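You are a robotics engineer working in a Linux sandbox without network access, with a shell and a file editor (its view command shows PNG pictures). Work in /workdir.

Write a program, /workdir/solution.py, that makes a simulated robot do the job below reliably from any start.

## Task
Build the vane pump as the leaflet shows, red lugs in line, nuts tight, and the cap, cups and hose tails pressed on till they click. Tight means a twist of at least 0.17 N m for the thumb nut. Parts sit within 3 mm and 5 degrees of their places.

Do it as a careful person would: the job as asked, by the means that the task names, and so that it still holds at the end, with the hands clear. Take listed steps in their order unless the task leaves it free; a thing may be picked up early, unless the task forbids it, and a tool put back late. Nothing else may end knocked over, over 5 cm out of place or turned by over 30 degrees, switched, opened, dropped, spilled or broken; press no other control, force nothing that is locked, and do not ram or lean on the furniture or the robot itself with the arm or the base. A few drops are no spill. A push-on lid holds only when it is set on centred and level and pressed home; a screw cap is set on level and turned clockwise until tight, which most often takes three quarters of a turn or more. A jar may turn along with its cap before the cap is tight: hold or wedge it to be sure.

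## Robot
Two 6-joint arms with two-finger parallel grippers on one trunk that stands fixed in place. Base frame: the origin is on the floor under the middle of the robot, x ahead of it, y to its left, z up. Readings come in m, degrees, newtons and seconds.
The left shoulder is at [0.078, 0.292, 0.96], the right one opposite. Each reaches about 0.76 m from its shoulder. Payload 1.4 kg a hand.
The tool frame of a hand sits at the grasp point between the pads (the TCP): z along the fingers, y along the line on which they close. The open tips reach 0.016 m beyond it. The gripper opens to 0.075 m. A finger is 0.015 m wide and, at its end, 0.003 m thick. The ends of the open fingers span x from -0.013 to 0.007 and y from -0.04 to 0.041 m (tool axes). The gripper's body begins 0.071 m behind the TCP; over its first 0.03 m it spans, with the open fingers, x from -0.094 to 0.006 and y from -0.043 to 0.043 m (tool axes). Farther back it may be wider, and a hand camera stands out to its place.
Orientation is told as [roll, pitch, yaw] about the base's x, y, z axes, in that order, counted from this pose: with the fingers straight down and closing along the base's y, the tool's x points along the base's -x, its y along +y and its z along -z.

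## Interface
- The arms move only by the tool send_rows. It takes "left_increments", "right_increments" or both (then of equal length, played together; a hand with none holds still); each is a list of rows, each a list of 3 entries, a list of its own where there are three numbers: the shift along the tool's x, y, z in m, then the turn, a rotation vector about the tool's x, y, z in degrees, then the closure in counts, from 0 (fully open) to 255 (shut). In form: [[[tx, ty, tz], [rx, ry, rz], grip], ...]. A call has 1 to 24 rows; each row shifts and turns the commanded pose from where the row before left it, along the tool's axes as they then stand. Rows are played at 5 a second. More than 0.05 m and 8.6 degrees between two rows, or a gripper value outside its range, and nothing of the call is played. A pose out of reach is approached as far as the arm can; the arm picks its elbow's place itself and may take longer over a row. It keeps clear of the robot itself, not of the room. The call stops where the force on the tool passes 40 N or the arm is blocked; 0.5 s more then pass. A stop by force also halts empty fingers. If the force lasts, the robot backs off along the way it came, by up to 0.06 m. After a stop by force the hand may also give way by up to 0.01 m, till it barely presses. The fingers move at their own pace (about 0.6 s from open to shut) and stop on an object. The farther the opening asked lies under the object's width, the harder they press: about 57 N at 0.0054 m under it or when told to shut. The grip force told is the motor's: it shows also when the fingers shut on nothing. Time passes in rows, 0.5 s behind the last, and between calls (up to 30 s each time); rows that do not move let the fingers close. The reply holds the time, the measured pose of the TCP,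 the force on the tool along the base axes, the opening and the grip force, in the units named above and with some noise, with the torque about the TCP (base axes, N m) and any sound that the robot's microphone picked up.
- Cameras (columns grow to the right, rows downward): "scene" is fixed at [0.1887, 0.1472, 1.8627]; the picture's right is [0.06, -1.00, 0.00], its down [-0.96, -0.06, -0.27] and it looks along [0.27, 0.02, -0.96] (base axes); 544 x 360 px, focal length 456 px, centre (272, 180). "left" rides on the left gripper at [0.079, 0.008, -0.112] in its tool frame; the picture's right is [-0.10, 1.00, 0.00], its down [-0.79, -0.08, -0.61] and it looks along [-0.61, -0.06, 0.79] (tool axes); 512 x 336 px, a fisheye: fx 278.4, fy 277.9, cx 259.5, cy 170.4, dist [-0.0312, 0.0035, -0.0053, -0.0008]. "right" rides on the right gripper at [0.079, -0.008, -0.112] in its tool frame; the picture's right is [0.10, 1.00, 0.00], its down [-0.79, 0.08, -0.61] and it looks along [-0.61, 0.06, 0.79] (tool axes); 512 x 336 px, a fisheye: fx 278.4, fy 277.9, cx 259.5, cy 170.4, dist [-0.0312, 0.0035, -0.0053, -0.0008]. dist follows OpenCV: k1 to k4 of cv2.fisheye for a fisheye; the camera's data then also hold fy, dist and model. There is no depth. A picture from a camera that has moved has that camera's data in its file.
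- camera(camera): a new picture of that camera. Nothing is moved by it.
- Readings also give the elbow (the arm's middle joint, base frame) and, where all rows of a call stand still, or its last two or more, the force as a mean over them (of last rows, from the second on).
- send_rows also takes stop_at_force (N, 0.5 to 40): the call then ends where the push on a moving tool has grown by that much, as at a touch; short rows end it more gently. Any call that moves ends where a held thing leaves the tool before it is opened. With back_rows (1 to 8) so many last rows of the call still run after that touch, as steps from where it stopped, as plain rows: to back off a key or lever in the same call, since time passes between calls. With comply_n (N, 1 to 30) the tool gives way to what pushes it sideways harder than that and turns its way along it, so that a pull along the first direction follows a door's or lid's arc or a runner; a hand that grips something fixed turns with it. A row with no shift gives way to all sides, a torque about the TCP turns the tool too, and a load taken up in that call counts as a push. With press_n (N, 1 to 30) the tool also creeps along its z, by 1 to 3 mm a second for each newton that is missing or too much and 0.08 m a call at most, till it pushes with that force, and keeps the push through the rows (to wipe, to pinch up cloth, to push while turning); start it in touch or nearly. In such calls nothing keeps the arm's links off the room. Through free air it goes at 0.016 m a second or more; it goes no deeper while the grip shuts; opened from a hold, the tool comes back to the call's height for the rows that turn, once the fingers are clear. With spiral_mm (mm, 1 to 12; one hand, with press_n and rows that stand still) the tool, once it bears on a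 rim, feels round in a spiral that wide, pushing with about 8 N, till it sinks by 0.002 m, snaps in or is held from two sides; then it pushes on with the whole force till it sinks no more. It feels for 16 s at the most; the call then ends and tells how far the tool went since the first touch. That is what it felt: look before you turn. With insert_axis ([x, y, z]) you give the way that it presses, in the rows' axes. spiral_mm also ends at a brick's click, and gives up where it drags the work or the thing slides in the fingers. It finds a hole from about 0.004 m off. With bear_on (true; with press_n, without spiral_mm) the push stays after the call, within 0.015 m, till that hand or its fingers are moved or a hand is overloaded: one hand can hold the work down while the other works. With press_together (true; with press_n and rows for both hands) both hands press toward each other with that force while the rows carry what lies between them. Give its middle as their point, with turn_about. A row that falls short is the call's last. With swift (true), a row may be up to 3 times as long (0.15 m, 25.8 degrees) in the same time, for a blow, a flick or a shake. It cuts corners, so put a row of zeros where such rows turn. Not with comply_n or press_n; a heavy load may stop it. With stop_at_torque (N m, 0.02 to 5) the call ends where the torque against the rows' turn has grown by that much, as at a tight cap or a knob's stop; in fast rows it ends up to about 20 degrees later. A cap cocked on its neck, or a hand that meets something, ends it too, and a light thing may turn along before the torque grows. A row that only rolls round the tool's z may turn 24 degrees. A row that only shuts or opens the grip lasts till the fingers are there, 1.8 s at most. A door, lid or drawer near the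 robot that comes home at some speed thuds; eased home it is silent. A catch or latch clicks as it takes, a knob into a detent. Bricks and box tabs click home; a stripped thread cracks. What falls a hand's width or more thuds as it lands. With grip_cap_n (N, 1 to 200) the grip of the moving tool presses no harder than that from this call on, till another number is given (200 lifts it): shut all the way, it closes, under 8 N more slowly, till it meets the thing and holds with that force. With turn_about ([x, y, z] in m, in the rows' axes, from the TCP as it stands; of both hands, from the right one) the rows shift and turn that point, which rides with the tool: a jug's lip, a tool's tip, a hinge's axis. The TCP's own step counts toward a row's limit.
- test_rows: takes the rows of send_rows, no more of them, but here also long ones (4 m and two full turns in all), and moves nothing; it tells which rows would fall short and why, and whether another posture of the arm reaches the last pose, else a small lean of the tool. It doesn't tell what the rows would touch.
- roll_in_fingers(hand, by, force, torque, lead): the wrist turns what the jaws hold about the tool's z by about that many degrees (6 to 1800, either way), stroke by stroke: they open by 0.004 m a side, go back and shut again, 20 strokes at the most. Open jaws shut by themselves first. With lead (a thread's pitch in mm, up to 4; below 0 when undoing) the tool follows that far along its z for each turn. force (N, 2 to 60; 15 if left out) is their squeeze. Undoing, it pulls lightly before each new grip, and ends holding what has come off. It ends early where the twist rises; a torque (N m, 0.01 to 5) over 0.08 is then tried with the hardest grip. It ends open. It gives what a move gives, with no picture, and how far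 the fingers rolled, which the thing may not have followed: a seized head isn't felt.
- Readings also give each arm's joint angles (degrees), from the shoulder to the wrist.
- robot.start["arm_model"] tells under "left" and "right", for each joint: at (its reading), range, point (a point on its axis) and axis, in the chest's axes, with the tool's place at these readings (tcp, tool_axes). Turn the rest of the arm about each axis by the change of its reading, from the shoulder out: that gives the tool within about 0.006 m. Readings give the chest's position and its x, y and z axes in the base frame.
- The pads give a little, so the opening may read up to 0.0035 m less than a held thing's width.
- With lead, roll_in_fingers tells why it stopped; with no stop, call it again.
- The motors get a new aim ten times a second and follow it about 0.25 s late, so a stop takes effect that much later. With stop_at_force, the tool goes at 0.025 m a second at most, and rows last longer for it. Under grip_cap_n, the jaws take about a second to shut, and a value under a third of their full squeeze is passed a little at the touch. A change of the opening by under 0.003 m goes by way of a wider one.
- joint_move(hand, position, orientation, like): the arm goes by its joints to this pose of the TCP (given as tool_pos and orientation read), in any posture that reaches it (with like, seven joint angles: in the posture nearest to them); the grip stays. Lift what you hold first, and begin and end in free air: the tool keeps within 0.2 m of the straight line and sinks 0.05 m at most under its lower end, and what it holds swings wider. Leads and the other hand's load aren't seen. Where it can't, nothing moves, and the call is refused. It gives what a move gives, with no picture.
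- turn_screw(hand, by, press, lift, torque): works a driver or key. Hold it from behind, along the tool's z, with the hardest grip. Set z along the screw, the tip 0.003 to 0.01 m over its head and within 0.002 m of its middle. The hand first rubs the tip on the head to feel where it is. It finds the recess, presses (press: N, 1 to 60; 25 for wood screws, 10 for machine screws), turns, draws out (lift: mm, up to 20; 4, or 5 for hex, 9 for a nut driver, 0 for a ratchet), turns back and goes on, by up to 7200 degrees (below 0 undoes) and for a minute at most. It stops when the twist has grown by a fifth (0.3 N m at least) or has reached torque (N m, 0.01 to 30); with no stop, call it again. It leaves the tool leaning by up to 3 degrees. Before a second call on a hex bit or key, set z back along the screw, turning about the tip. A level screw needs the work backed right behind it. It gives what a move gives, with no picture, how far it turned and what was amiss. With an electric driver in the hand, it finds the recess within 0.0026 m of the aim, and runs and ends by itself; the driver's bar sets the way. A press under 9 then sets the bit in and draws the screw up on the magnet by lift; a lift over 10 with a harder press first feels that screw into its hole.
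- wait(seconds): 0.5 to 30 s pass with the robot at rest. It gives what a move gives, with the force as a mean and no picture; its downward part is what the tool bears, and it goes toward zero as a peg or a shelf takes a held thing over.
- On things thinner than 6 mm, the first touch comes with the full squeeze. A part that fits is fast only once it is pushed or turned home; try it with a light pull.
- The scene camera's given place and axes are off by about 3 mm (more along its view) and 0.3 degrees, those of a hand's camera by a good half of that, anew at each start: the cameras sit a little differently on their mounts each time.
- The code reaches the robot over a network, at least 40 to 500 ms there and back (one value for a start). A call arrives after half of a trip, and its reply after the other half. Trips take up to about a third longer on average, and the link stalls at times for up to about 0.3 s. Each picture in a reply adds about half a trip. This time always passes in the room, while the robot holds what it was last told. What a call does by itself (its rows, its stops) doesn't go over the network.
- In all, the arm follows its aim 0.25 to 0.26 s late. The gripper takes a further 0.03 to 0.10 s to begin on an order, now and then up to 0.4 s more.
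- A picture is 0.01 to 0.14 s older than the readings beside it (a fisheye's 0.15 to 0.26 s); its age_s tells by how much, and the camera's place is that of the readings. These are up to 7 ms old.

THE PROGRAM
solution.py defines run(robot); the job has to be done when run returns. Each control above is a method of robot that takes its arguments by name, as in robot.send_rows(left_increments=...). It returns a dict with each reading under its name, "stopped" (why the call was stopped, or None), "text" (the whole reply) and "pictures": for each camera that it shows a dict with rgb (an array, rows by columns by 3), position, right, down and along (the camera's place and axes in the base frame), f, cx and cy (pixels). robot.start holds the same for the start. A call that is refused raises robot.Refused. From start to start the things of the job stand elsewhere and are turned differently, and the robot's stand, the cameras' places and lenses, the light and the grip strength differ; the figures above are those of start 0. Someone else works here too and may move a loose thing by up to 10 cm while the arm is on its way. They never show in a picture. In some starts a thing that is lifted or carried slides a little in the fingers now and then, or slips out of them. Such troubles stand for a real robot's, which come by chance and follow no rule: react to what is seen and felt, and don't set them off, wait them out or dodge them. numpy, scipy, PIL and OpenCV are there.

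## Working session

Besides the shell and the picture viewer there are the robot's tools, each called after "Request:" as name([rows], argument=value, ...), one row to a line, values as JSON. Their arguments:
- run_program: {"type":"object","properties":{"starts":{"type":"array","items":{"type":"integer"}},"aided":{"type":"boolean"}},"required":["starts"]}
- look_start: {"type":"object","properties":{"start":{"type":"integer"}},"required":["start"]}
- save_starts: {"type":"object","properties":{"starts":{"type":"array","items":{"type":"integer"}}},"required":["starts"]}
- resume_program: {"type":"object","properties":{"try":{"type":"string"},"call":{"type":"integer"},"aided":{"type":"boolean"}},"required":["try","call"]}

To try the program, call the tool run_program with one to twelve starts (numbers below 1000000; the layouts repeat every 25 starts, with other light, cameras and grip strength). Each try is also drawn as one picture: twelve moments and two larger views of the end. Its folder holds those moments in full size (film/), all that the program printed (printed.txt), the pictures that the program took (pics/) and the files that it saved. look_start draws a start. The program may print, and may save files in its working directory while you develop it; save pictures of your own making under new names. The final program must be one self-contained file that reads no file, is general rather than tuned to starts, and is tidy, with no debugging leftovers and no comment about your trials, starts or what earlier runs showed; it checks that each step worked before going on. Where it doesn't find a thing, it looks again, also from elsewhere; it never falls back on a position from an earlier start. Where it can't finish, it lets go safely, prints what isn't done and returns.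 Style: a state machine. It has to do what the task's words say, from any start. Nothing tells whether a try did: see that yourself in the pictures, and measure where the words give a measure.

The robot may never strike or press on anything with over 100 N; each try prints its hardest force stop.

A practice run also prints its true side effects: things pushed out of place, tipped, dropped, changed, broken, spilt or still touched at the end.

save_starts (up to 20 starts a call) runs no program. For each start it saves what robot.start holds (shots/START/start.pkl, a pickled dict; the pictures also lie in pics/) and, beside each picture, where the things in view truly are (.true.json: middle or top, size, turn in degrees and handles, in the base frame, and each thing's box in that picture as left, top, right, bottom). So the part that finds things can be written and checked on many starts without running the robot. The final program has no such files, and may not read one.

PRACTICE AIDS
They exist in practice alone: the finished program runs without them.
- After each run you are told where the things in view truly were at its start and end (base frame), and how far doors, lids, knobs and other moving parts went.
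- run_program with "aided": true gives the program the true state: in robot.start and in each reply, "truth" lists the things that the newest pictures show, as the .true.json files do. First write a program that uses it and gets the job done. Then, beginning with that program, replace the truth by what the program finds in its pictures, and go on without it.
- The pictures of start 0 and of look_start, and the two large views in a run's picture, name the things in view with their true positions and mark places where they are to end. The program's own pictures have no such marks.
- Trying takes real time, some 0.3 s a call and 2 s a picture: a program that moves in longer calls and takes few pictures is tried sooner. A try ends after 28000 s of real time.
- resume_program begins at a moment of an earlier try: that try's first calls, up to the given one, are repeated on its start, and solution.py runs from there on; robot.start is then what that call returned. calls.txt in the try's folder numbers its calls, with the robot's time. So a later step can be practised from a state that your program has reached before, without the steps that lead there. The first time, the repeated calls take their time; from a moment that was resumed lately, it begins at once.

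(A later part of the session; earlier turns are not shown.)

```bash
cd /workdir && cat src/60_hand.py
```

```text
# ---------------------------------------------------------------- a part in the fingers

class Load:
    """A part between an arm's fingers; place is its pose in the tool's frame."""

    def __init__(self, pick):
        """The pads have just closed, and have corrected all of the hand's miss that they can."""
        self.arm, self.kind, self.width, self.makeshift = pick.arm, pick.thing.kind, pick.width, pick.makeshift
        miss = inverse(self.arm.pose) @ pick.tool
        left = pose(miss[:3, 3] * [1, 0, 1], from_rotvec(to_rotvec(miss[:3, :3]) * [0, 1, 0]))
        self.place = self.first_place = left @ inverse(pick.tool) @ pick.thing.pose

    @property
    def pose(self):
        return self.arm.pose @ self.place

    @property
    def firm(self):
        return -3.5 < self.arm.width - self.width < 2.8 and self.arm.squeeze > 5

    @property
    def slide(self):
        """How many mm it has moved between the pads."""
        return math.dist(carry(self.place @ inverse(self.first_place), PAD), PAD) / MM

    def tool_for(self, T):
        return T @ inverse(self.place)

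    def bear(self):
        self.arm.weight, self.arm.load_point = self.kind.weight, carry(self.place, self.kind.middle)

    def let_go(self, relief, newtons=0):
        """Opens the fingers as wide as is useful and as there is room for, bearing down so hard to the last."""
        arm, arm.weight = self.arm, 0.0
        arm.ease(newtons)
        openings = opening_for(self.width, np.array([2.5, 4, 5.5, 7]))
        depths = [relief.depths(arm.pose[None], hand_points(arm.side, opening))[1, 0] for opening in openings]
        arm.open_to(max(opening for opening, depth in zip(openings, depths) if depth <= max(depths[0] + 0.5, 0)))

    def measure(self, picture, *behind):
        """Sees how the part lies in the fingers, also if it has slid or swung there; behind is a known shape and its pose."""
        picture = picture.without_edges(*behind) if behind else picture
        expected, pivot, axes = picture.tool @ self.place, carry(picture.tool, PAD), picture.tool[:3, :3]
        yaw, shape = 2 if self.kind.period else 0.5, self.kind.shape
        fit = Fit(picture, shape, expected, spread([0.5, 0.8, yaw], [1, 0.4, 1], axes), pivot)
        guesses = [shifted(picture.tool @ self.first_place, -UP * slide * MM) for slide in range(0, 16, 3)]
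        guesses += [turned_about(expected, from_rotvec(axes[:, 1] * math.radians(angle)), pivot)
                    for angle in (-45, -30, -15, 15, 30, 45) if fit.support < 0.55 and fit.seen > 45]
        slid = max((Fit(picture, shape, guess, spread([0.7, 4, yaw], [1.5, 0.4, 1.5], axes), pivot, reach=6) for guess in guesses),
                   key=lambda each: each.support * min(each.seen, 12))
        dbg("   held", *(f"{f.support:.2f}/{f.seen:.0f} {np.kron(np.eye(2), axes.T) @ twist_between(expected, f.pose, pivot)}" for f in (fit, slid)))
        if slid.support > max(fit.support + 0.12, 0.45):
            fit = slid
        self.place = inverse(picture.tool) @ fit.pose


# ---------------------------------------------------------------- working a part into its seat

class Touch:
    """Moves the hand in touch with a part on the pump.

    Its poses are told from the one that it has with the part seated: mm along three axes of which the last points up,
    then degrees of tilt, yaw and roll about the pivot."""

    def __init__(self, arm, seated, pivot, ahead):
        self.arm, self.seated, self.pivot = arm, seated, pivot
        self.axes = np.stack([ahead, np.cross(UP, ahead), UP], 1)

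    def tool(self, x, y, z, tilt=0.0, yaw=0.0, roll=0.0):
        R = from_rotvec(self.axes @ np.radians([roll, tilt, 0])) @ turn("z", yaw)
        return shifted(turned_about(self.seated, R, self.pivot), self.axes @ [x, y, z] * MM)

    @property
    def now(self):
        twist = twist_between(self.seated, self.arm.pose, self.pivot)
        return np.r_[twist[3:] @ self.axes, (twist[:3] @ self.axes)[[1, 2, 0]]]

    def check(self):
        if self.arm.stopped:
            raise Interrupted(self.arm.stopped)

    def follow(self, poses, down=0.0, ahead=0.0, across=0.0, point=None):
        """Goes through these poses, pushing the part with so many newtons in all of them or in each."""
        forces = np.stack(np.broadcast_arrays(ahead, across, np.negative(down), np.zeros(len(poses)))[:3], 1) @ self.axes.T
        lever = (self.pivot if point is None else point) - self.seated[:3, 3]
        self.arm.reach([self.arm.joints_for(self.tool(*each)) for each in poses], 0, pushes=np.c_[np.cross(lever, forces), forces])
        self.check()

    def feel_from(self, height, lowest=-4):
        """Comes down from this height till the hand bears on something; whether that was over the lowest height."""
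        self.arm.settle(self.tool(0, 0, height), 1.8)
        while (z := self.now[2]) > lowest:
            self.follow([(0, 0, z - step) for step in (2, 4, 6, 7.5, 9, 7)], [0] * 5 + [2])
            if self.now[2] > z - 7:
                break
        return self.now[2] > lowest

    def press(self, forces, rock, twist=0, stir=0.0):
        """Presses ever harder till the part clicks, rocking and twisting by so many degrees; stir is the sideways share."""
        round_about = np.array([(0, 0), (1, 0), (0, 1), (-1, 0), (0, -1), (0, 0)])
        newtons = 4
        for newtons in itertools.takewhile(lambda _: not self.arm.clicked, forces):
            x, y, z = self.now[:3]
            self.follow([(x, y, z, rock * tilt, twist * roll, rock * roll) for tilt, roll in round_about],
                        newtons, *(stir * newtons * round_about.T))
            dbg("   press", newtons, self.now, self.arm.force, self.arm.clicked)
        x, y, z = self.now[:3]
        easing = np.arange(newtons - 2, 1, -2)
        self.follow([(x, y, z + 0.5)] * len(easing), easing)


class Insertion(Touch):
    """Guides a held part into its seat by feel; the first of its axes points to the part's low side."""

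    TOUCH = 3.0

    def __init__(self, load, seat, goal, pivot, low):
        super().__init__(load.arm, load.tool_for(goal), pivot, low)
        self.load, self.seat, self.goal = load, seat, goal
        self.sense, self.early = 1 if seat.peg else -1, 0.0

    @classmethod
    def easiest(cls, load, seat, pump, goal, relief, rank=0):
        """The way in that leaves the hand most room; the low side had best face the arm."""
        arm, ways = load.arm, []
        facing = 180 - SIGN[arm.side] * arm.joints_for(load.tool_for(goal))[0]
        lows = [heading(pump[:, 0]) + low for low in seat.lows] if seat.lows else facing + np.arange(0, 360, 45)
        for low, pivot in zip(lows, itertools.cycle(seat.pivots)):
            way = cls(load, seat, goal, carry(pump, [*np.multiply(pivot, MM), seat.place[2, 3]]), flat(low))
            tools = np.array([way.tool(x, 0, seat.mouths[0], seat.tilt) for x in (-4, 4)])
            cost = tool_costs(arm, relief, tools, round(arm.width), rise=12)[0].max()
            ways.append((min(cost, 99) + abs(wrap(low - facing)) / 120, way))
        ways.sort(key=lambda entry: entry[0])
        dbg("   way", [f"{c:.1f}@{wrap(heading(w.axes[:, 0]) - facing):.0f}" for c, w in ways[:3]], arm.joints.round())
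        return ways[rank % 2 * (ways[1][0] < ways[0][0] + 4)][1]

    @property
    def height(self):
        """Of the part over its seat, in mm, going by where it was felt to meet the mouth."""
        return self.now[2] - self.early

    def check(self):
        super().check()
        if not self.load.firm:
            raise Interrupted("the part has left the fingers")

    def land(self, x, y, z, free):
        """Sets the tilted part down at this place; in free air, the hand first corrects its miss."""
        tilt, start = self.seat.tilt, self.now
        if free and start[2] > z + 14 and math.hypot(*start[:2]) > 4:
            self.arm.settle(self.tool(0, 0, start[2]), 3.5, 2)
        rows = [(*start[:2], height) for height in np.arange(start[2] + 7, z + 11, 7)]
        rows += [(x, y, height) for height in np.arange(z + 20, start[2] - 2, 8)[::-1]]
        rows += [(x, y, z + 12, tilt / 2), (x, y, z + 10, tilt), (x, y, z + 7, tilt), (x, y, z + 5, tilt)]
        if free:
            self.arm.reach([self.arm.joints_for(self.tool(*row)) for row in rows], 2)
            dbg("     hover", self.now[:3] - rows[-1][:3])
            if np.linalg.norm((self.now[:3] - rows[-1][:3]) * [1, 1, 0.6]) > 1.6:
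                self.arm.settle(self.tool(*rows[-1]), 1.8, 2)
            rows = []
        rows += [(x, y, z + height, tilt) for height in (3, 1.5, 0, -1.2, -2.2, -1)]
        self.follow(rows, [0] * (len(rows) - 1) + [0.8 * self.TOUCH])

    def enter(self, mouth, aside):
        """Lands the tilted part short of the mouth, drags it till its low edge catches, and stands it up."""
        tilt, (dx, y), drag = self.seat.tilt, aside, self.sense * self.seat.drag * self.TOUCH
        near, far = self.sense * (dx - self.seat.short), self.sense * (dx + min(self.seat.short, 3))
        dip = 4 * math.sin(math.radians(tilt))
        self.land(near, y, mouth + self.early + dip, mouth == self.seat.mouths[0])
        landed = self.now
        self.early = max(landed[2] - dip - mouth, -2.0)
        level = mouth + self.early + dip
        self.follow([(x, y, level, tilt) for x in np.linspace(near, far, 6)[1:]], self.TOUCH, drag * np.array([0.5, 0.8, 1, 1, 1]))
        if self.now[2] > level - 1.5 and self.sense * self.now[0] < dx + 1:
            dbg("     lags", self.now[:3] - [0, 0, mouth])
            self.follow([(far, y, level, tilt)] * 4, self.TOUCH, drag * np.array([1.2, 1.4, 1.6, 1.6]))
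        caught = self.now
        if math.hypot(caught[0] - far, caught[1] - y) < 8:
            x, y, z = (far + caught[0]) / 2, (y + caught[1]) / 2, min(level - dip, caught[2])
            self.follow([(x * share, y, z, tilt * share) for share in (0.66, 0.33, 0)] + [(0, y, z - 1), (0, y, z - 2)],
                        self.TOUCH, drag * np.array([0.8, 0.6, 0.4, 0, 0]))
        dbg("   try", aside, landed[:3] - [0, 0, mouth], caught[:3] - [0, 0, mouth], self.now - [0, 0, mouth, 0, 0, 0])
        return math.hypot(*self.now[:2]) < 7 and self.height < mouth - 2.5

    def sink(self, height, slack, tries=4):
        """Lowers the part to this height, rocking and turning it ever more where it sticks."""
        stuck, yaw, phases = 0, 0.0, np.arange(1, 9) * math.pi / 4
        while self.height > height + (slack if stuck else 1.5) and not self.arm.clicked:
            if stuck == tries:
                return False
            x, y, z = self.now[:3]
            rock, twist = 1 + 0.7 * stuck, self.seat.twist * (min(1 + 0.5 * stuck, 2) if stuck else 0.3)
            depths = np.maximum(z - np.arange(1, 9) * (0.5 if stuck else 1.5), height + self.early - 1)
            rows = [(x, y, depth, rock * math.cos(a) * (a < 6), yaw + twist * math.sin(a), rock * math.sin(a))
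                    for depth, a in zip(depths, phases)]
            side = 1.5 * max(stuck - 1, 0) * (phases < 6)
            self.follow(rows, np.minimum(np.arange(1, 9), 4) + 1.5 * stuck, side * np.cos(2 * phases), side * np.sin(2 * phases), self.goal[:3, 3])
            dbg("   sink", self.now, "h %.1f" % self.height, self.arm.force)
            stuck, yaw = (stuck + 1, yaw) if self.now[2] > z - 1.5 else (0, self.now[4])
        return True

    def start_thread(self):
        """Turns a nut that sits on the tip of its stud; whether it then stays there under a light pull."""
        x, y, z = self.now[:3]
        if math.hypot(x, y) > 7 or self.height < self.seat.mouths[0] - 7:
            return False
        self.follow([(x, y, z, 0, -yaw) for yaw in range(6, 61, 6)], 3)
        x, y, z, _, yaw, _ = self.now
        self.follow([(x, y, z + 2, 0, yaw)] * 3, [-2, -5, -5])
        dbg("   started", np.array([x, y, z - self.seat.mouths[0]]), "pull", self.now[:3] - [x, y, z], self.arm.force)
        return self.seat.mouths[0] - 7.5 < z - self.early and self.now[2] < z + 5.5

    def work_in(self, lift):
        """Whether the part could be brought as far down as the fingers can follow, which is lift mm over its seat."""
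        seat = self.seat
        lift += 4 * (seat.peg and lift > 10)
        for mouth, below in zip(seat.mouths, [mouth + 6 for mouth in seat.mouths[1:]] + [lift]):
            for aside in ((0, 0), (-2, 0), (0, 2.5), (0, -2.5)):
                inside = self.arm.clicked or self.enter(mouth, aside)
                if seat.hold == "thread":
                    inside = self.start_thread()
                elif not inside and len(seat.pivots) > 1:
                    inside = self.sink(mouth - 8, 0, 2)
                if inside or math.hypot(*self.now[:2]) > 8:
                    break
            if not inside:
                return False
            if seat.hold != "thread" and not self.sink(below, min(6.0 if lift > 5 or seat.hold else 3.0, (mouth - below) / 2)):
                return False
        return True

    def slide(self, way):
        """Slides the part this level way as far as its seat allows, and then down till the fingers are in the way."""
        start, along = self.now, way @ self.axes
        steps = [(1.5, 0), (3, 0), (4.5, 0), (6, 0), (7, 0), (7, 0), (7, 1.5), (7, 3), (6, 4.5), (5, 5), (4, 5)]
        self.follow([start + np.r_[along[:2] * far, -deep, 0, 0, 0] for far, deep in steps], [deep / 3 for _, deep in steps],
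                    *(1.5 * along[:2]))
        dbg("   slid %.1f" % ((self.now - start)[:3] @ along), self.now, self.arm.force)

    def withdraw(self):
        x, y, z, _, yaw, _ = self.now
        self.follow([(x, y, height, 0, yaw) for height in np.arange(z, self.seat.hover + self.early, 4)] or [self.now])


def fingertip_hold(arms, relief, kind, T):
    """The arm and the tool's pose that best bear with the fingertips on a part at pose T."""
    top = carry(T, UP * kind.shoulder * MM)
    slants = list(itertools.product(range(-180, 180, 15), (12, 20, 30, 40)))
    tools = np.array([pose(top, hand_axes(yaw, lean)) @ at(-PAD_SIDE, 0, -PAD_END) for yaw, lean in slants])
    costs = np.array([tool_costs(arm, relief, shifted(tools, 3 * MM * UP), kind.spread_to_push)[0] for arm in arms])
    k, best = np.unravel_index(costs.argmin(), costs.shape)
    dbg("   fingertips", arms[k].side, slants[best], "%.1f" % costs.min())
    if np.isinf(costs.min()):
        raise Interrupted("there is no room for the hand over the seat")
    return arms[k], tools[best]


class Tow(Touch):
    """Draws a part that no hand can grip toward an arm, with the closed fingertips hooked over an upper edge."""

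    LENGTH = 60

    def __init__(self, thing, *touch):
        super().__init__(*touch)
        self.thing = thing

    @classmethod
    def easiest(cls, arms, bench, things, narrow):
        """The best tow of one of these parts, or None; narrow allows a way that leads close by something.

        Rolled on its side, the hand can lean more and reach farther."""
        relief, options = bench.relief(), []
        slants = np.array(list(itertools.product((0, -15, 15), range(20, 76, 5), (0, -90, 90))))
        for thing, arm in itertools.product(things, arms):
            others, points = bench.relief(thing), carry(thing.pose, thing.kind.points)
            crest, facing = points[points[:, 2] > points[:, 2].max() - 0.5 * MM], heading(thing.middle - arm_axis(arm.side))
            for rank, beyond in enumerate({RING: [-76], PLATE: [-25]}.get(thing.kind, [5, -5])):
                top = crest.mean(0) + flat(facing) * (((crest - crest.mean(0)) @ flat(facing)).max() + beyond * MM)
                tools = np.array([pose(top, hand_axes(facing + aside, lean) @ turn("z", roll))
                                  @ at(*flat(-roll)[:2] * [-PAD_SIDE, -3], -PAD_END) for aside, lean, roll in slants])
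                costs = tool_costs(arm, relief, shifted(tools, 3 * MM * UP), 0, rise=20, roll=90)[0] + slants[:, 1] / 15
                for aside in (0, -20, 20, -40, 40):
                    way = np.outer(np.linspace(0, cls.LENGTH, 7), -flat(facing + aside) * MM)
                    totals = costs + np.max([tool_costs(arm, others, shifted(tools, step - 4 * MM * UP), 0, rise=20, roll=90)[0]
                                             for step in way[2::2]], 0)
                    crowded = others.depths(shifted([thing.pose] * len(way), way + 3 * MM * UP), thing.kind.points).max(1) > 0
                    if not crowded[0 if narrow else -1] and np.isfinite(totals.min()):
                        tow = cls(thing, arm, tools[totals.argmin()], top, -flat(facing + aside))
                        options.append((totals.min() + crowded.sum() + abs(aside) / 30 + 3 * rank, tow))
        dbg("   tows", *("%.1f" % each[0] for each in options))
        return min(options, key=lambda option: option[0], default=(0, None))[1]

    def pull(self, middle):
        """middle is where the part has been seen last."""
        step = (middle - self.thing.middle) * [1, 1, 0]
        self.seated, self.pivot = shifted(self.seated, step), self.pivot + step
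        if self.feel_from(8, -10):
            (x, y, z), down = self.now[:3], 2.5 + self.thing.kind.weight
            dbg("   landed", self.now, self.arm.joints.round())
            self.follow([(x + way, y, z) for way in np.linspace(0, self.LENGTH, 22)], down, 0.7 * down)
            dbg("   pulled", self.now, self.arm.force)
            self.arm.ease()


class Spanner:
    """Runs a nut down its stud and tightens it, in strokes of the whole hand about the stud."""

    SEATED, TIGHT = 0.15, 0.3

    def __init__(self, arm, relief, foot, height):
        """foot is where the nut's foot will lie once it is tight, and height how many mm it has yet to go."""
        self.arm, self.foot, self.turned = arm, foot, (6 - height) * 360
        yaws, options = np.arange(-150, 151, 5), []
        for lean in range(0, 56, 5):
            self.lean = lean
            costs = tool_costs(arm, relief, np.array([self.tool(yaw, 2) for yaw in yaws]), 30, rise=8)[0]
            options += [(costs[first:first + count].max() / 3.5 + 30 / count, lean, yaws[first], yaws[first + count - 1])
                        for count in range(7, 30, 2) for first in range(len(yaws) - count)]
        self.cost, self.lean, self.last, self.first = min(options)

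    @property
    def height(self):
        return max(6.0 - self.turned / 360, 0.0)

    @property
    def middle(self):
        return (self.first + self.last) / 2

    @property
    def yaw(self):
        return heading(np.cross(self.arm.pose[:3, 1], UP))

    def tool(self, yaw, height):
        return pose(self.foot + UP * (19 + height) * MM, hand_axes(yaw, self.lean)) @ pose(-PAD)

    def arc(self, start, end, pace):
        """Joint angles for a swing from one yaw to another, by so many degrees a row."""
        yaws = np.linspace(start, end, math.ceil(abs(end - start) / pace) + 1)
        return [self.arm.joints_for(self.tool(yaw, self.height)) for yaw in yaws]

    def stroke(self, start, end, squeeze, pace, **options):
        """Grips the nut at one yaw and turns it toward another; tells the torque that it met."""
        arm, tool = self.arm, self.tool(start, self.height)
        arm.reach(self.arc(self.yaw, start, 8), 2, grip_for(30), grip_first=True)
        opened = arm.miss(tool)  # dbg
        if np.linalg.norm(arm.miss(tool) * [1, 1, 0.6]) > 2.5:
            arm.anchor()
            arm.settle(tool, 3.0, 2)
        if math.hypot(*arm.miss(tool)[:2]) > 6 or abs(self.yaw - start) > 6:
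            dbg("   caught", arm.miss(tool), self.yaw - start)
            self.first -= 20
            if self.first < self.last + 20:
                raise Interrupted("the open fingers catch on something beside the nut")
            return 0.0
        arm.reach(self.arc(start, end, pace)[1:], 1, 255, np.zeros(6), grip_first=True, grip_cap_n=squeeze, **options)
        torque = (arm.torque + np.cross(arm.pose[:3, 3] - self.foot, arm.force))[2]
        *drawn, risen = arm.miss(self.tool(self.yaw, self.height))
        dbg("   stroke %.0f..%.0f" % (start, end), opened, arm.miss(self.tool(self.yaw, self.height)), "lag %.1f tq %.2f" % (self.yaw - end, torque), arm.force, "w %.1f %.0f" % (arm.width, arm.squeeze), "turned %.0f" % self.turned)
        if abs(arm.width - 21.3) > 2.5 and not arm.stopped:
            raise Interrupted("the nut is not between the fingers")
        if abs(risen) < 3:
            self.foot = self.foot + unit(np.r_[drawn, 0]) * np.clip(math.hypot(*drawn) - 3, 0, 4) / 2 * MM
        elif abs(risen) > 6 and self.first > self.last + 45:
            self.last += 15
        self.turned += start - self.yaw
        return self.SEATED if arm.stopped else torque

    def tighten(self):
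        """The torque with which the nut ends tight, or zero if it does not; the fingers end open."""
        torques = []
        if abs(self.arm.width - 33) > 8:
            self.arm.open_to(30)
        yaw = np.clip(self.yaw, self.last, self.first)
        if self.arm.miss(self.tool(yaw, self.height))[2] > 20:
            self.arm.settle(self.tool(yaw, self.height + 20), 3.0)
        self.arm.move(self.tool(yaw, self.height), 15, rest=0)
        while self.turned < 3200 and len(torques) < 12 and not self.is_tight(torques):
            if torques and torques[-1] >= self.SEATED:
                torques.append(self.stroke(self.middle + 8, self.middle - 8, 48, 4))
            else:
                options = {"stop_at_torque": self.SEATED} if self.turned > 1500 else {}
                if self.stroke(self.first, self.last, 32, 8, **options) >= self.SEATED and self.turned > 1200:
                    torques.append(self.SEATED)
        self.arm.ease()
        self.arm.open_to(32)
        return max(torques) if self.is_tight(torques) else 0.0

    def is_tight(self, torques):
        return max(torques, default=0) > self.TIGHT or sum(torque > 0.8 * self.TIGHT for torque in torques) > 2
```

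```bash
cd /workdir && cat src/70_job.py
```

```text
# ---------------------------------------------------------------- the job

SURVEY = {"left": [(0.27, 0.12, 0, -6), (0.40, 0.12, -10, 0), (0.51, 0.16, -15, 14), (0.515, 0.40, 5, 13),
                   (0.40, 0.42, 0, 0), (0.27, 0.40, 0, -6)],
          "right": [(0.27, -0.10, 0, -6), (0.40, -0.10, 0, 0), (0.50, -0.13, 15, 14), (0.52, -0.33, 0, 12),
                    (0.40, -0.33, 0, 0), (0.27, -0.33, 0, -6)]}


def viewpoint(arm, point, aside, lean):
    """A pose from which the arm's camera shows a point, about so many degrees aside and leaning; or None."""
    facing, options = heading(point - arm_axis(arm.side)), []
    for share, slant, distance in itertools.product((1, 0.75, 0.5), (0, 10, 20, 30), (0.24, 0.27, 0.3, 0.34)):
        R = hand_axes(facing + aside * share, slant)
        T = pose(point - R @ carry(arm.mount, unit(np.array([0, -0.22, 1])) * distance), R)
        q = arm.joints_for(T)
        if joint_room(q) > 2 and q[2] > STRETCHED - 4 and T[2, 3] > TABLE + 0.145 and T[0, 3] > 0.24 and (T @ arm.mount)[0, 3] > 0.2:
            options.append((abs(aside) * (1 - share) / 30 + abs(slant - lean) / 10 + distance * 20, T))
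    return min(options, key=lambda option: option[0], default=(0, None))[1]


State = enum.Enum("State", "SURVEY SEARCH SEARCH_PUMP CHOOSE DRAW_NEAR APPROACH GRASP CARRY SET_DOWN INSERT PRESS RELEASE "
                           "SCREW INSPECT CHECK PUSH RECOVER FINISH")


class Job:
    """The state machine: each state is a method that does its step, checks it and names the next state."""

    def __init__(self, robot):
        self.robot, self.arms = robot, [Arm(robot, side) for side in SIGN]
        self.arm, self.bench, self.load, self.given_up = self.arms[0], None, None, False
        self.unsure, self.nut_torques = [], []
        self.begin_step()

    def begin_step(self):
        self.tries, self.failed, self.missed, self.stray, self.felt = collections.Counter(), [], [], None, None
        self.entered, self.pump_lost, self.torque = False, False, 0.0
        for arm in self.arms:
            arm.clicked = False

    def run(self):
        state = State.SURVEY
        while state:
            dbg("#", state.name, "t", max(arm.reply["time"] for arm in self.arms), "call", self.robot.n, dbg_cpu())
            try:
                state = getattr(self, state.name.lower())()
            except Exception as trouble:
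                dbg(traceback.format_exc() * (not isinstance(trouble, Interrupted)), end="")
                print(f"{state.name} was interrupted: {trouble}")
                state = State.RECOVER if self.may("recover", 6) else State.FINISH if self.may("finish", 2) else None
        self.report()

    def report(self):
        count = len(self.bench.fitted) if self.bench else 0
        print(f"Fitted {count} of {len(SEATS)} parts")
        if self.nut_torques:
            print("Nuts tightened with " + ", ".join(f"{torque:.2f}" for torque in self.nut_torques) + " N m")
        for label, seats in (("Not done: ", SEATS[count:]), ("Not seen in its place: ", self.unsure)):
            if seats:
                print(label + ", ".join(seat.kind.name for seat in seats))

    @property
    def seat(self):
        return SEATS[len(self.bench.fitted)]

    def may(self, what, times):
        """Counts another try at something for the present part; whether that many are allowed."""
        self.tries[what] += 1
        return self.tries[what] <= times

    def use(self, arm):
        if arm is not self.arm:
            self.arm.park(self.bench and self.bench.relief())
            self.arm = arm
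        return arm

    def sweep(self, count):
        """Pictures of the whole bench, from other angles at each count."""
        pictures, aside = [], (0, 20, -20)[(count - 1) % 3]
        for arm in sorted(self.arms, key=lambda arm: arm is not self.arm):
            for x, y, yaw, lean in SURVEY[arm.side]:
                self.use(arm).travel(arm.true_pose(pose([x, y, 0.93], hand_axes(yaw + aside, lean))), rest=2, opening=0)
                pictures.append(arm.picture())
        return pictures

    def views_around(self, pump):
        """Near pictures of the pump from all sides that the arms can reach."""
        for arm, (aside, lean) in itertools.product(self.arms[::-1], ((-65, 0), (0, 25), (65, 0))):
            if (view := viewpoint(arm, pump[:3, 3] + UP * 0.03, aside, lean)) is not None:
                self.use(arm).travel(view, self.bench and self.bench.relief(), rest=2)
                yield arm.picture()

    def sight_seat(self):
        """The pump's pose, and how many mm over its seat the present part shows, or None where it is not clear."""
        seat, bench, picture = self.seat, self.bench, self.arm.picture()
        pump = bench.sight_pump([picture], [(seat.kind.shape, bench.pump @ seat.place)])
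        pump = bench.pump if pump is None else pump
        height, score = height_seen(picture, seat, pump, [(bench.pump_shape, shifted(pump, -3 * MM * UP))])
        dbg_shot(picture, [(seat.kind.shape, shifted(pump @ seat.place, UP * height * MM))], "check")
        dbg("   seen h %.1f score %.2f" % (height, score), dbg_truth(self))
        return pump, height if score > {VANE: 0.55, DOWEL: 0.33}.get(seat.kind, 0.4) else None

    def go_over_seat(self):
        """Brings the fingertips of the better arm over the seat; tells the pose, on the pump, in which they bear on its part."""
        seat, relief = self.seat, self.bench.relief()
        arm, tool = fingertip_hold(self.arms, relief, seat.kind, self.bench.pump @ seat.place)
        self.use(arm).travel(shifted(tool, UP * (seat.hover + 2) * MM), relief, opening=seat.kind.spread_to_push)
        return inverse(self.bench.pump) @ tool

    # ------------------------------------------------------------ finding

    def survey(self):
        if not self.may("survey", 3):
            return State.FINISH
        for arm in self.arms if self.tries["survey"] == 1 else ():
            arm.find_mount(self.robot.start["pictures"][arm.side])
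            arm.park()
        pictures = self.sweep(self.tries["survey"])
        for arm in self.arms:
            learn_wood(arm, pictures)
        calibration = find_pump(self.arms, pictures)
        if calibration is None:
            return State.SURVEY
        for picture in self.views_around(calibration.pump):
            pictures.append(picture)
            calibration.learn(picture)
        for picture in pictures:
            picture.arm.place(picture)
        self.bench = Bench(calibration, pictures)
        dbg("pump", calibration.values[-3:], len(self.bench.things), "things")
        return State.CHOOSE

    def search(self):
        """Finds the loose parts anew."""
        if not self.may("search", 7):
            return State.FINISH
        bench, kind, self.pump_lost = self.bench, self.seat.kind, False
        before = list(bench.things)  # dbg
        bench.renew(self.sweep(self.tries["search"]))
        dbg_search(self, before)
        missing = sum(seat.kind is kind for seat in SEATS[len(bench.fitted):]) > len(bench.things_of(kind))
        return State.SEARCH_PUMP if missing else State.CHOOSE

    def search_pump(self):
        """A missing part may have fallen onto the pump, or have stayed in its seat when it was tried there."""
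        pictures = list(self.views_around(self.bench.pump))
        self.stray = self.bench.find_fallen(pictures, self.seat)
        dbg_shots(pictures, self.stray)
        if self.stray:
            self.bench.things.append(self.stray)
            return State.CHOOSE
        return State.INSPECT if self.tries["insert"] and self.may("inspect", 1) else State.CHOOSE

    def choose(self):
        if len(self.bench.fitted) == len(SEATS) or not self.may("fetch", 16):
            return State.FINISH
        self.route = Route(self.arms, self.bench, self.seat, self.failed, self.missed)
        wanted = [self.stray] if self.stray in self.bench.things else self.bench.things_of(self.seat.kind)
        self.pick = pick = self.route.start(wanted) or self.clearing_pick(wanted)
        if pick is None or pick.arm.joints_for(pick.tool)[2] < STRETCHED - (6 if self.missed else 12):
            self.tow = Tow.easiest(self.arms, self.bench, [pick.thing] if pick else wanted, pick is None or len(self.missed) > 2)
            if self.tow and self.may("draw", 3):
                return State.DRAW_NEAR
        if pick is None:
            return State.SEARCH
        dbg("##", len(self.bench.fitted), self.pick.thing.kind.name, self.pick.arm.side, np.array(self.route.note), self.pick.arm.joints_for(self.pick.tool).round(), "at", self.pick.thing.middle * 1e3, "rest", self.pick.thing.rest, "makeshift" * int(self.pick.makeshift))
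        return State.APPROACH

    def clearing_pick(self, wanted):
        """A pick that takes another part out of the hand's way to one of these, or None."""
        for other in self.bench.things:
            blocked = [thing for thing in wanted if thing is not other and math.dist(thing.middle, other.middle) < 0.25]
            if self.route.start(blocked, other):
                route = Route(self.arms, self.bench, next(seat for seat in SEATS if seat.kind is other.kind))
                if pick := route.start([other]):
                    self.route, pick.makeshift = route, True
                    return pick
        return None

    # ------------------------------------------------------------ fetching

    def draw_near(self):
        tow, thing, arm = self.tow, self.tow.thing, self.use(self.tow.arm)
        arm.travel(tow.tool(0, 0, 30), self.bench.relief(), opening=0)
        picture = arm.picture()
        seen, _ = glimpse(picture, thing, 4, 5, near(self.bench.solids(thing), thing.middle))
        dbg("   tow %.2f" % seen.score, (seen.middle - thing.middle) / MM, thing.middle / MM, arm.joints.round())
        dbg_shot(picture, [seen.solid], "tow")
        if seen.score > 0.25 or self.tries["draw"] > 1:
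            tow.pull((seen if seen.score > 0.25 else thing).middle)
            arm.rise(40)
        return State.SEARCH

    def approach(self):
        """Looks at the part from over it, or from beside where something hides it from there."""
        pick, thing, arm = self.pick, self.pick.thing, self.use(self.pick.arm)
        relief, blockers = self.bench.relief(), near(self.bench.solids(thing), thing.middle)
        views = [shifted(pick.tool, UP * 0.04)] + [viewpoint(arm, thing.middle, aside, 10) for aside in (50, -50)]
        for view in (view for view in views if view is not None):
            arm.travel(view, relief, opening=pick.opening)
            picture = arm.picture()
            seen, fit = glimpse(picture, thing, 4, 5, blockers)
            dbg("   hover %.2f %.2f/%d" % (seen.score, fit.support, fit.seen), twist_between(thing.pose, seen.pose, thing.middle)[2:], "miss", arm.miss(view))
            dbg_shot(picture, [seen.solid], "hover")
            if seen.score > 0.25 or paint_match(picture, thing, blockers) is not None:
                break
        if seen.score > 0.25 and thing.kind in (RING, PLATE):
            seen, fit = find_lug(picture, seen, blockers)
        elif seen.score < 0.42 and thing.kind.tumbles:
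            other = find_tumbled(picture, thing, blockers)[0]
            dbg("   tumbled? %.2f rest %d" % (other.score, other.rest))
            if other.score > max(seen.score + 0.15, 0.42):
                thing.pose = other.pose
                return State.CHOOSE
        if seen.score <= 0.25:
            return State.SEARCH
        change = twist_between(thing.pose, seen.pose, thing.middle)
        pick.follow(seen.pose)
        self.doubt = fit.doubt
        if np.linalg.norm(change[3:]) > 7 or abs(change[2]) > 8:
            return State.CHOOSE
        if view is not views[0]:
            arm.travel(shifted(pick.tool, UP * 0.04), relief)
        return State.GRASP

    def grasp(self):
        pick, thing, arm = self.pick, self.pick.thing, self.arm
        self.missed.append(pick.tool)
        arm.settle(shifted(pick.tool, UP * 0.03), 3.0)
        arm.settle(pick.tool, 2.2, 2)
        picture = arm.picture()
        fit = Fit(picture, thing.kind.shape, thing.pose, self.doubt + spread([0.1] * 3, [0.5] * 3), thing.middle,
                  blockers=near(self.bench.solids(thing), thing.middle))
        dbg("   at %.2f/%d" % (fit.support, fit.seen), twist_between(thing.pose, fit.pose, thing.middle)[2:])
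        dbg_shot(picture, [(thing.kind.shape, fit.pose)], "at")
        if fit.support > 0.25:
            pick.follow(thing.settled(fit.pose).pose)
        if fit.support > 0.25 or self.tries["miss"]:
            if np.linalg.norm(arm.miss(pick.tool)) > 2.8:
                arm.settle(pick.tool, 2.2, 2)
            arm.ease()
            arm.open_to(0, grip_cap_n=thing.kind.squeeze)
        load = Load(pick)
        dbg("   closed %.1f %.1f" % (arm.width, arm.squeeze), arm.miss(pick.tool))
        if not load.firm:
            arm.open_to(pick.opening)
            arm.rise(40)
            return State.CHOOSE if self.may("miss", 1) else State.SEARCH
        self.load, self.felt, self.entered, self.missed = load, None, False, []
        self.bench.things.remove(thing)
        self.route.relief = self.bench.relief()
        load.bear()
        arm.rise(35)
        picture = arm.picture()
        load.measure(picture)
        dbg_shot(picture, [(load.kind.shape, load.pose)], "held")
        return State.CARRY if load.firm else State.RECOVER

    def carry(self):
        """Takes the part over its seat, or to a free place if it had better be gripped anew."""
        load, arm = self.load, self.arm
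        doubtful = (load.slide > 4.5 or self.tries["insert"] == 3) and self.tries["set down"] < 2
        reluctance = np.inf if load.makeshift or self.given_up or self.pump_lost else 99 * doubtful
        self.goal = self.route.destination(load, reluctance) or Goal(self.pick.thing.pose, 0, False)
        dbg("   goal lift %.1f" % self.goal.lift, self.goal.is_seat, np.array(self.route.note), "slide %.1f" % load.slide)
        height = self.seat.hover if self.goal.is_seat else 25
        arm.travel(load.tool_for(shifted(self.goal.pose, UP * height * MM)), self.route.relief, carry(load.place, load.kind.points))
        if not load.firm:
            return State.RECOVER
        return State.INSERT if self.goal.is_seat else State.SET_DOWN

    def has_slid(self, picture, *behind):
        """Measures the held part; whether its way has to be planned anew."""
        before = self.load.place
        self.load.measure(picture, *behind)
        return math.dist(before[:3, 3], self.load.place[:3, 3]) > 3 * MM and self.may("replan", 4)

    def set_down(self):
        load, arm, picture = self.load, self.arm, self.arm.picture()
        if self.has_slid(picture):
            return State.CARRY
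        dbg_shot(picture, [(load.kind.shape, load.pose)], "down")
        tool = load.tool_for(shifted(self.goal.pose, UP * max(self.goal.lift - 2, 0) * MM))
        arm.settle(shifted(tool, UP * 6 * MM), 2.0, 2)
        arm.reach([arm.joints_for(shifted(tool, UP * z * MM)) for z in (4, 2, 0, -1.5, -1)], 1, pushes=downward([0, 0, 0, 0, 1.5]))
        if not load.firm:
            return State.RECOVER
        thing = Thing(load.kind, self.goal.pose).settled(shifted(load.pose, UP * (self.goal.pose - load.pose)[2, 3]))
        dbg("   down", arm.miss(tool))
        load.let_go(self.route.relief)
        self.load = None
        self.bench.things.append(Thing(load.kind, load.kind.like_rest(thing.pose)))
        self.tries.update(["set down"] + ["insert"] * (self.tries["insert"] == 3))
        arm.rise(40, rest=0)
        return State.FINISH if self.given_up else State.SEARCH if self.pump_lost else State.CHOOSE

    # ------------------------------------------------------------ fitting

    def insert(self):
        load, seat, bench, picture = self.load, self.seat, self.bench, self.arm.picture()
        known, pump = bench.pump, bench.sight_pump([picture], [(load.kind.shape, load.pose)])
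        self.pump_lost = pump is None and self.may("lose pump", 1)
        pump = known if pump is None else pump
        slid = self.has_slid(picture, bench.pump_shape, pump)
        dbg_shot(picture, [(load.kind.shape, load.pose), (self.bench.pump_shape, pump)], "over")
        if slid or self.pump_lost or bench.pump is not known and self.may("replan", 4):
            self.route.relief = bench.relief()
            return State.CARRY
        if not self.may("insert", 8):
            return State.FINISH
        goal = pump @ inverse(known) @ self.goal.pose
        way = self.way = Insertion.easiest(load, seat, pump, goal, self.route.relief, self.tries["insert"] - 1)
        self.nut_foot, self.nut_height, self.arm.clicked = goal[:3, 3], 6.0, False
        self.entered = way.work_in(self.goal.lift)
        if not self.entered:
            self.failed.append(way.seated)
            way.withdraw()
            if way.height > seat.mouths[0] + 3:
                return State.CARRY
        return State.PRESS if seat.hold == "click" else State.RELEASE

    def press(self):
        self.way.press((8, 12, 16), 2)
        return State.RELEASE

    def release(self):
        """A vane could lie anywhere along its slot, and a part that has just clicked comes loose at a light pull."""
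        dbg("   release", self.way.now, "h %.1f" % self.way.height)
        if self.seat.kind is VANE:
            self.way.slide(-(self.bench.pump @ self.seat.place)[:3, 0])
        self.load.let_go(self.route.relief, 2 * (self.seat.hold == "click"))
        self.load = None
        if self.seat.hold == "thread":
            return State.SCREW
        self.arm.rise(45)
        return State.CHECK

    def screw(self):
        relief = self.bench.relief()
        spanner = min((Spanner(arm, relief, self.nut_foot, self.nut_height) for arm in self.arms),
                      key=lambda each: each.cost + 0.2 * (each.arm is not self.arm))
        dbg("   spanner %.1f lean %d %d..%d" % (spanner.cost, spanner.lean, spanner.first, spanner.last), spanner.arm.side)
        if spanner.arm is not self.arm:
            self.arm.rise(45)
            self.use(spanner.arm).travel(spanner.tool(spanner.middle, 45), relief, opening=30)
            spanner.foot = carry(self.sight_seat()[0], self.seat.place[:3, 3])
        self.torque = spanner.tighten()
        self.arm.rise(45)
        return State.CHECK

    def push(self):
        """Bears down on the part with the fingertips, which also tells how high it sits."""
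        seat, tool = self.seat, self.go_over_seat()
        pump, height = self.sight_seat()
        touch = Touch(self.arm, pump @ tool, carry(pump @ seat.place, UP * seat.kind.shoulder * MM), flat(0))
        if touch.feel_from(seat.mouths[0] + 6 if height is None else height + 7):
            touch.press((6, 12, 18, 24) if seat.hold else (4, 8, 12), 0.5, seat.twist, 0 if seat.hold else 0.3)
        self.felt = touch.now[2]
        dbg("   felt", touch.now)
        self.arm.rise(50)
        return State.CHECK

    def inspect(self):
        self.go_over_seat()
        return State.CHECK

    def is_in_place(self, seen):
        """Judges the present part by the height at which it was seen and felt, and by what else was felt and heard."""
        seat, looks_right = self.seat, seen is not None and seen < 2
        feels_right = self.felt is not None and -4 < self.felt < 2.6
        if seat.hold:
            fast = self.torque > 0 if seat.hold == "thread" else self.arm.clicked
            return fast and (seen is None or seen < 3 or feels_right)
        if seat.kind is BEARING:
            return feels_right and (seen is None or seen < 3)
        if seat.kind is VANE and seen is None:
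            return self.entered or feels_right and self.tries["inspect"] > 0
        return looks_right or feels_right

    def check(self):
        """Goes on only if the present part is in its place."""
        seat, (pump, seen) = self.seat, self.sight_seat()
        height = seen if self.felt is None else self.felt
        dbg("   check", seen, self.felt, self.entered, self.torque, self.arm.clicked, "OK" if self.is_in_place(seen) else "BAD")
        if self.is_in_place(seen):
            self.unsure += [seat] * (seat.kind is VANE and seen is None and not self.entered)
            self.nut_torques += [self.torque] * (seat.kind is NUT)
            self.bench.fit(seat)
            self.begin_step()
            return State.CHOOSE
        if seat.kind is VANE and seen is None and not self.tries["inspect"]:
            return State.SEARCH
        if seat.kind is DOWEL and seen is None and self.may("look again", 1):
            return State.INSPECT
        if seat.hold == "thread" and seen is not None and self.may("screw", 2):
            self.nut_foot, self.nut_height = carry(pump, seat.place[:3, 3]), seen
            return State.SCREW
        if seat.hold != "thread" and (self.felt is None or height > -4) and self.may("push", 3 + 2 * self.tries["take back"]):
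            return State.PUSH
        if height is None or height < -4:
            self.felt = None
            return State.SEARCH
        if seat.hold == "thread" or not self.may("take back", 2):
            return State.FINISH
        self.stray = Thing(seat.kind, shifted(pump @ seat.place, UP * max(height, 0) * MM))
        self.bench.things.append(self.stray)
        return State.CHOOSE

    # ------------------------------------------------------------ troubles and the end

    def recover(self):
        """Gets the hand clear, keeping hold of a part that is still between the fingers and comes along."""
        arm, load = self.arm, self.load
        if load and arm.width > 2 and arm.squeeze > 5:
            if not load.firm:
                load.width, load.makeshift = arm.width, True
            start = arm.reading[2, 3]
            arm.rise(25)
            if arm.reading[2, 3] > start + 12 * MM:
                return State.CARRY
        self.load, arm.weight = None, 0.0
        if arm.width > 2 and arm.squeeze > 5:
            arm.ease()
            arm.open_to(opening_for(arm.width, 4))
        arm.rise(50)
        return State.SEARCH if self.bench else State.SURVEY

    def finish(self):
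        if self.load and not self.given_up:
            self.given_up = True
            return State.CARRY
        if self.load:
            self.load.let_go(self.route.relief)
        for arm in self.arms:
            arm.park(self.bench and self.bench.relief())
        return None


def run(robot):
    Job(robot).run()
```

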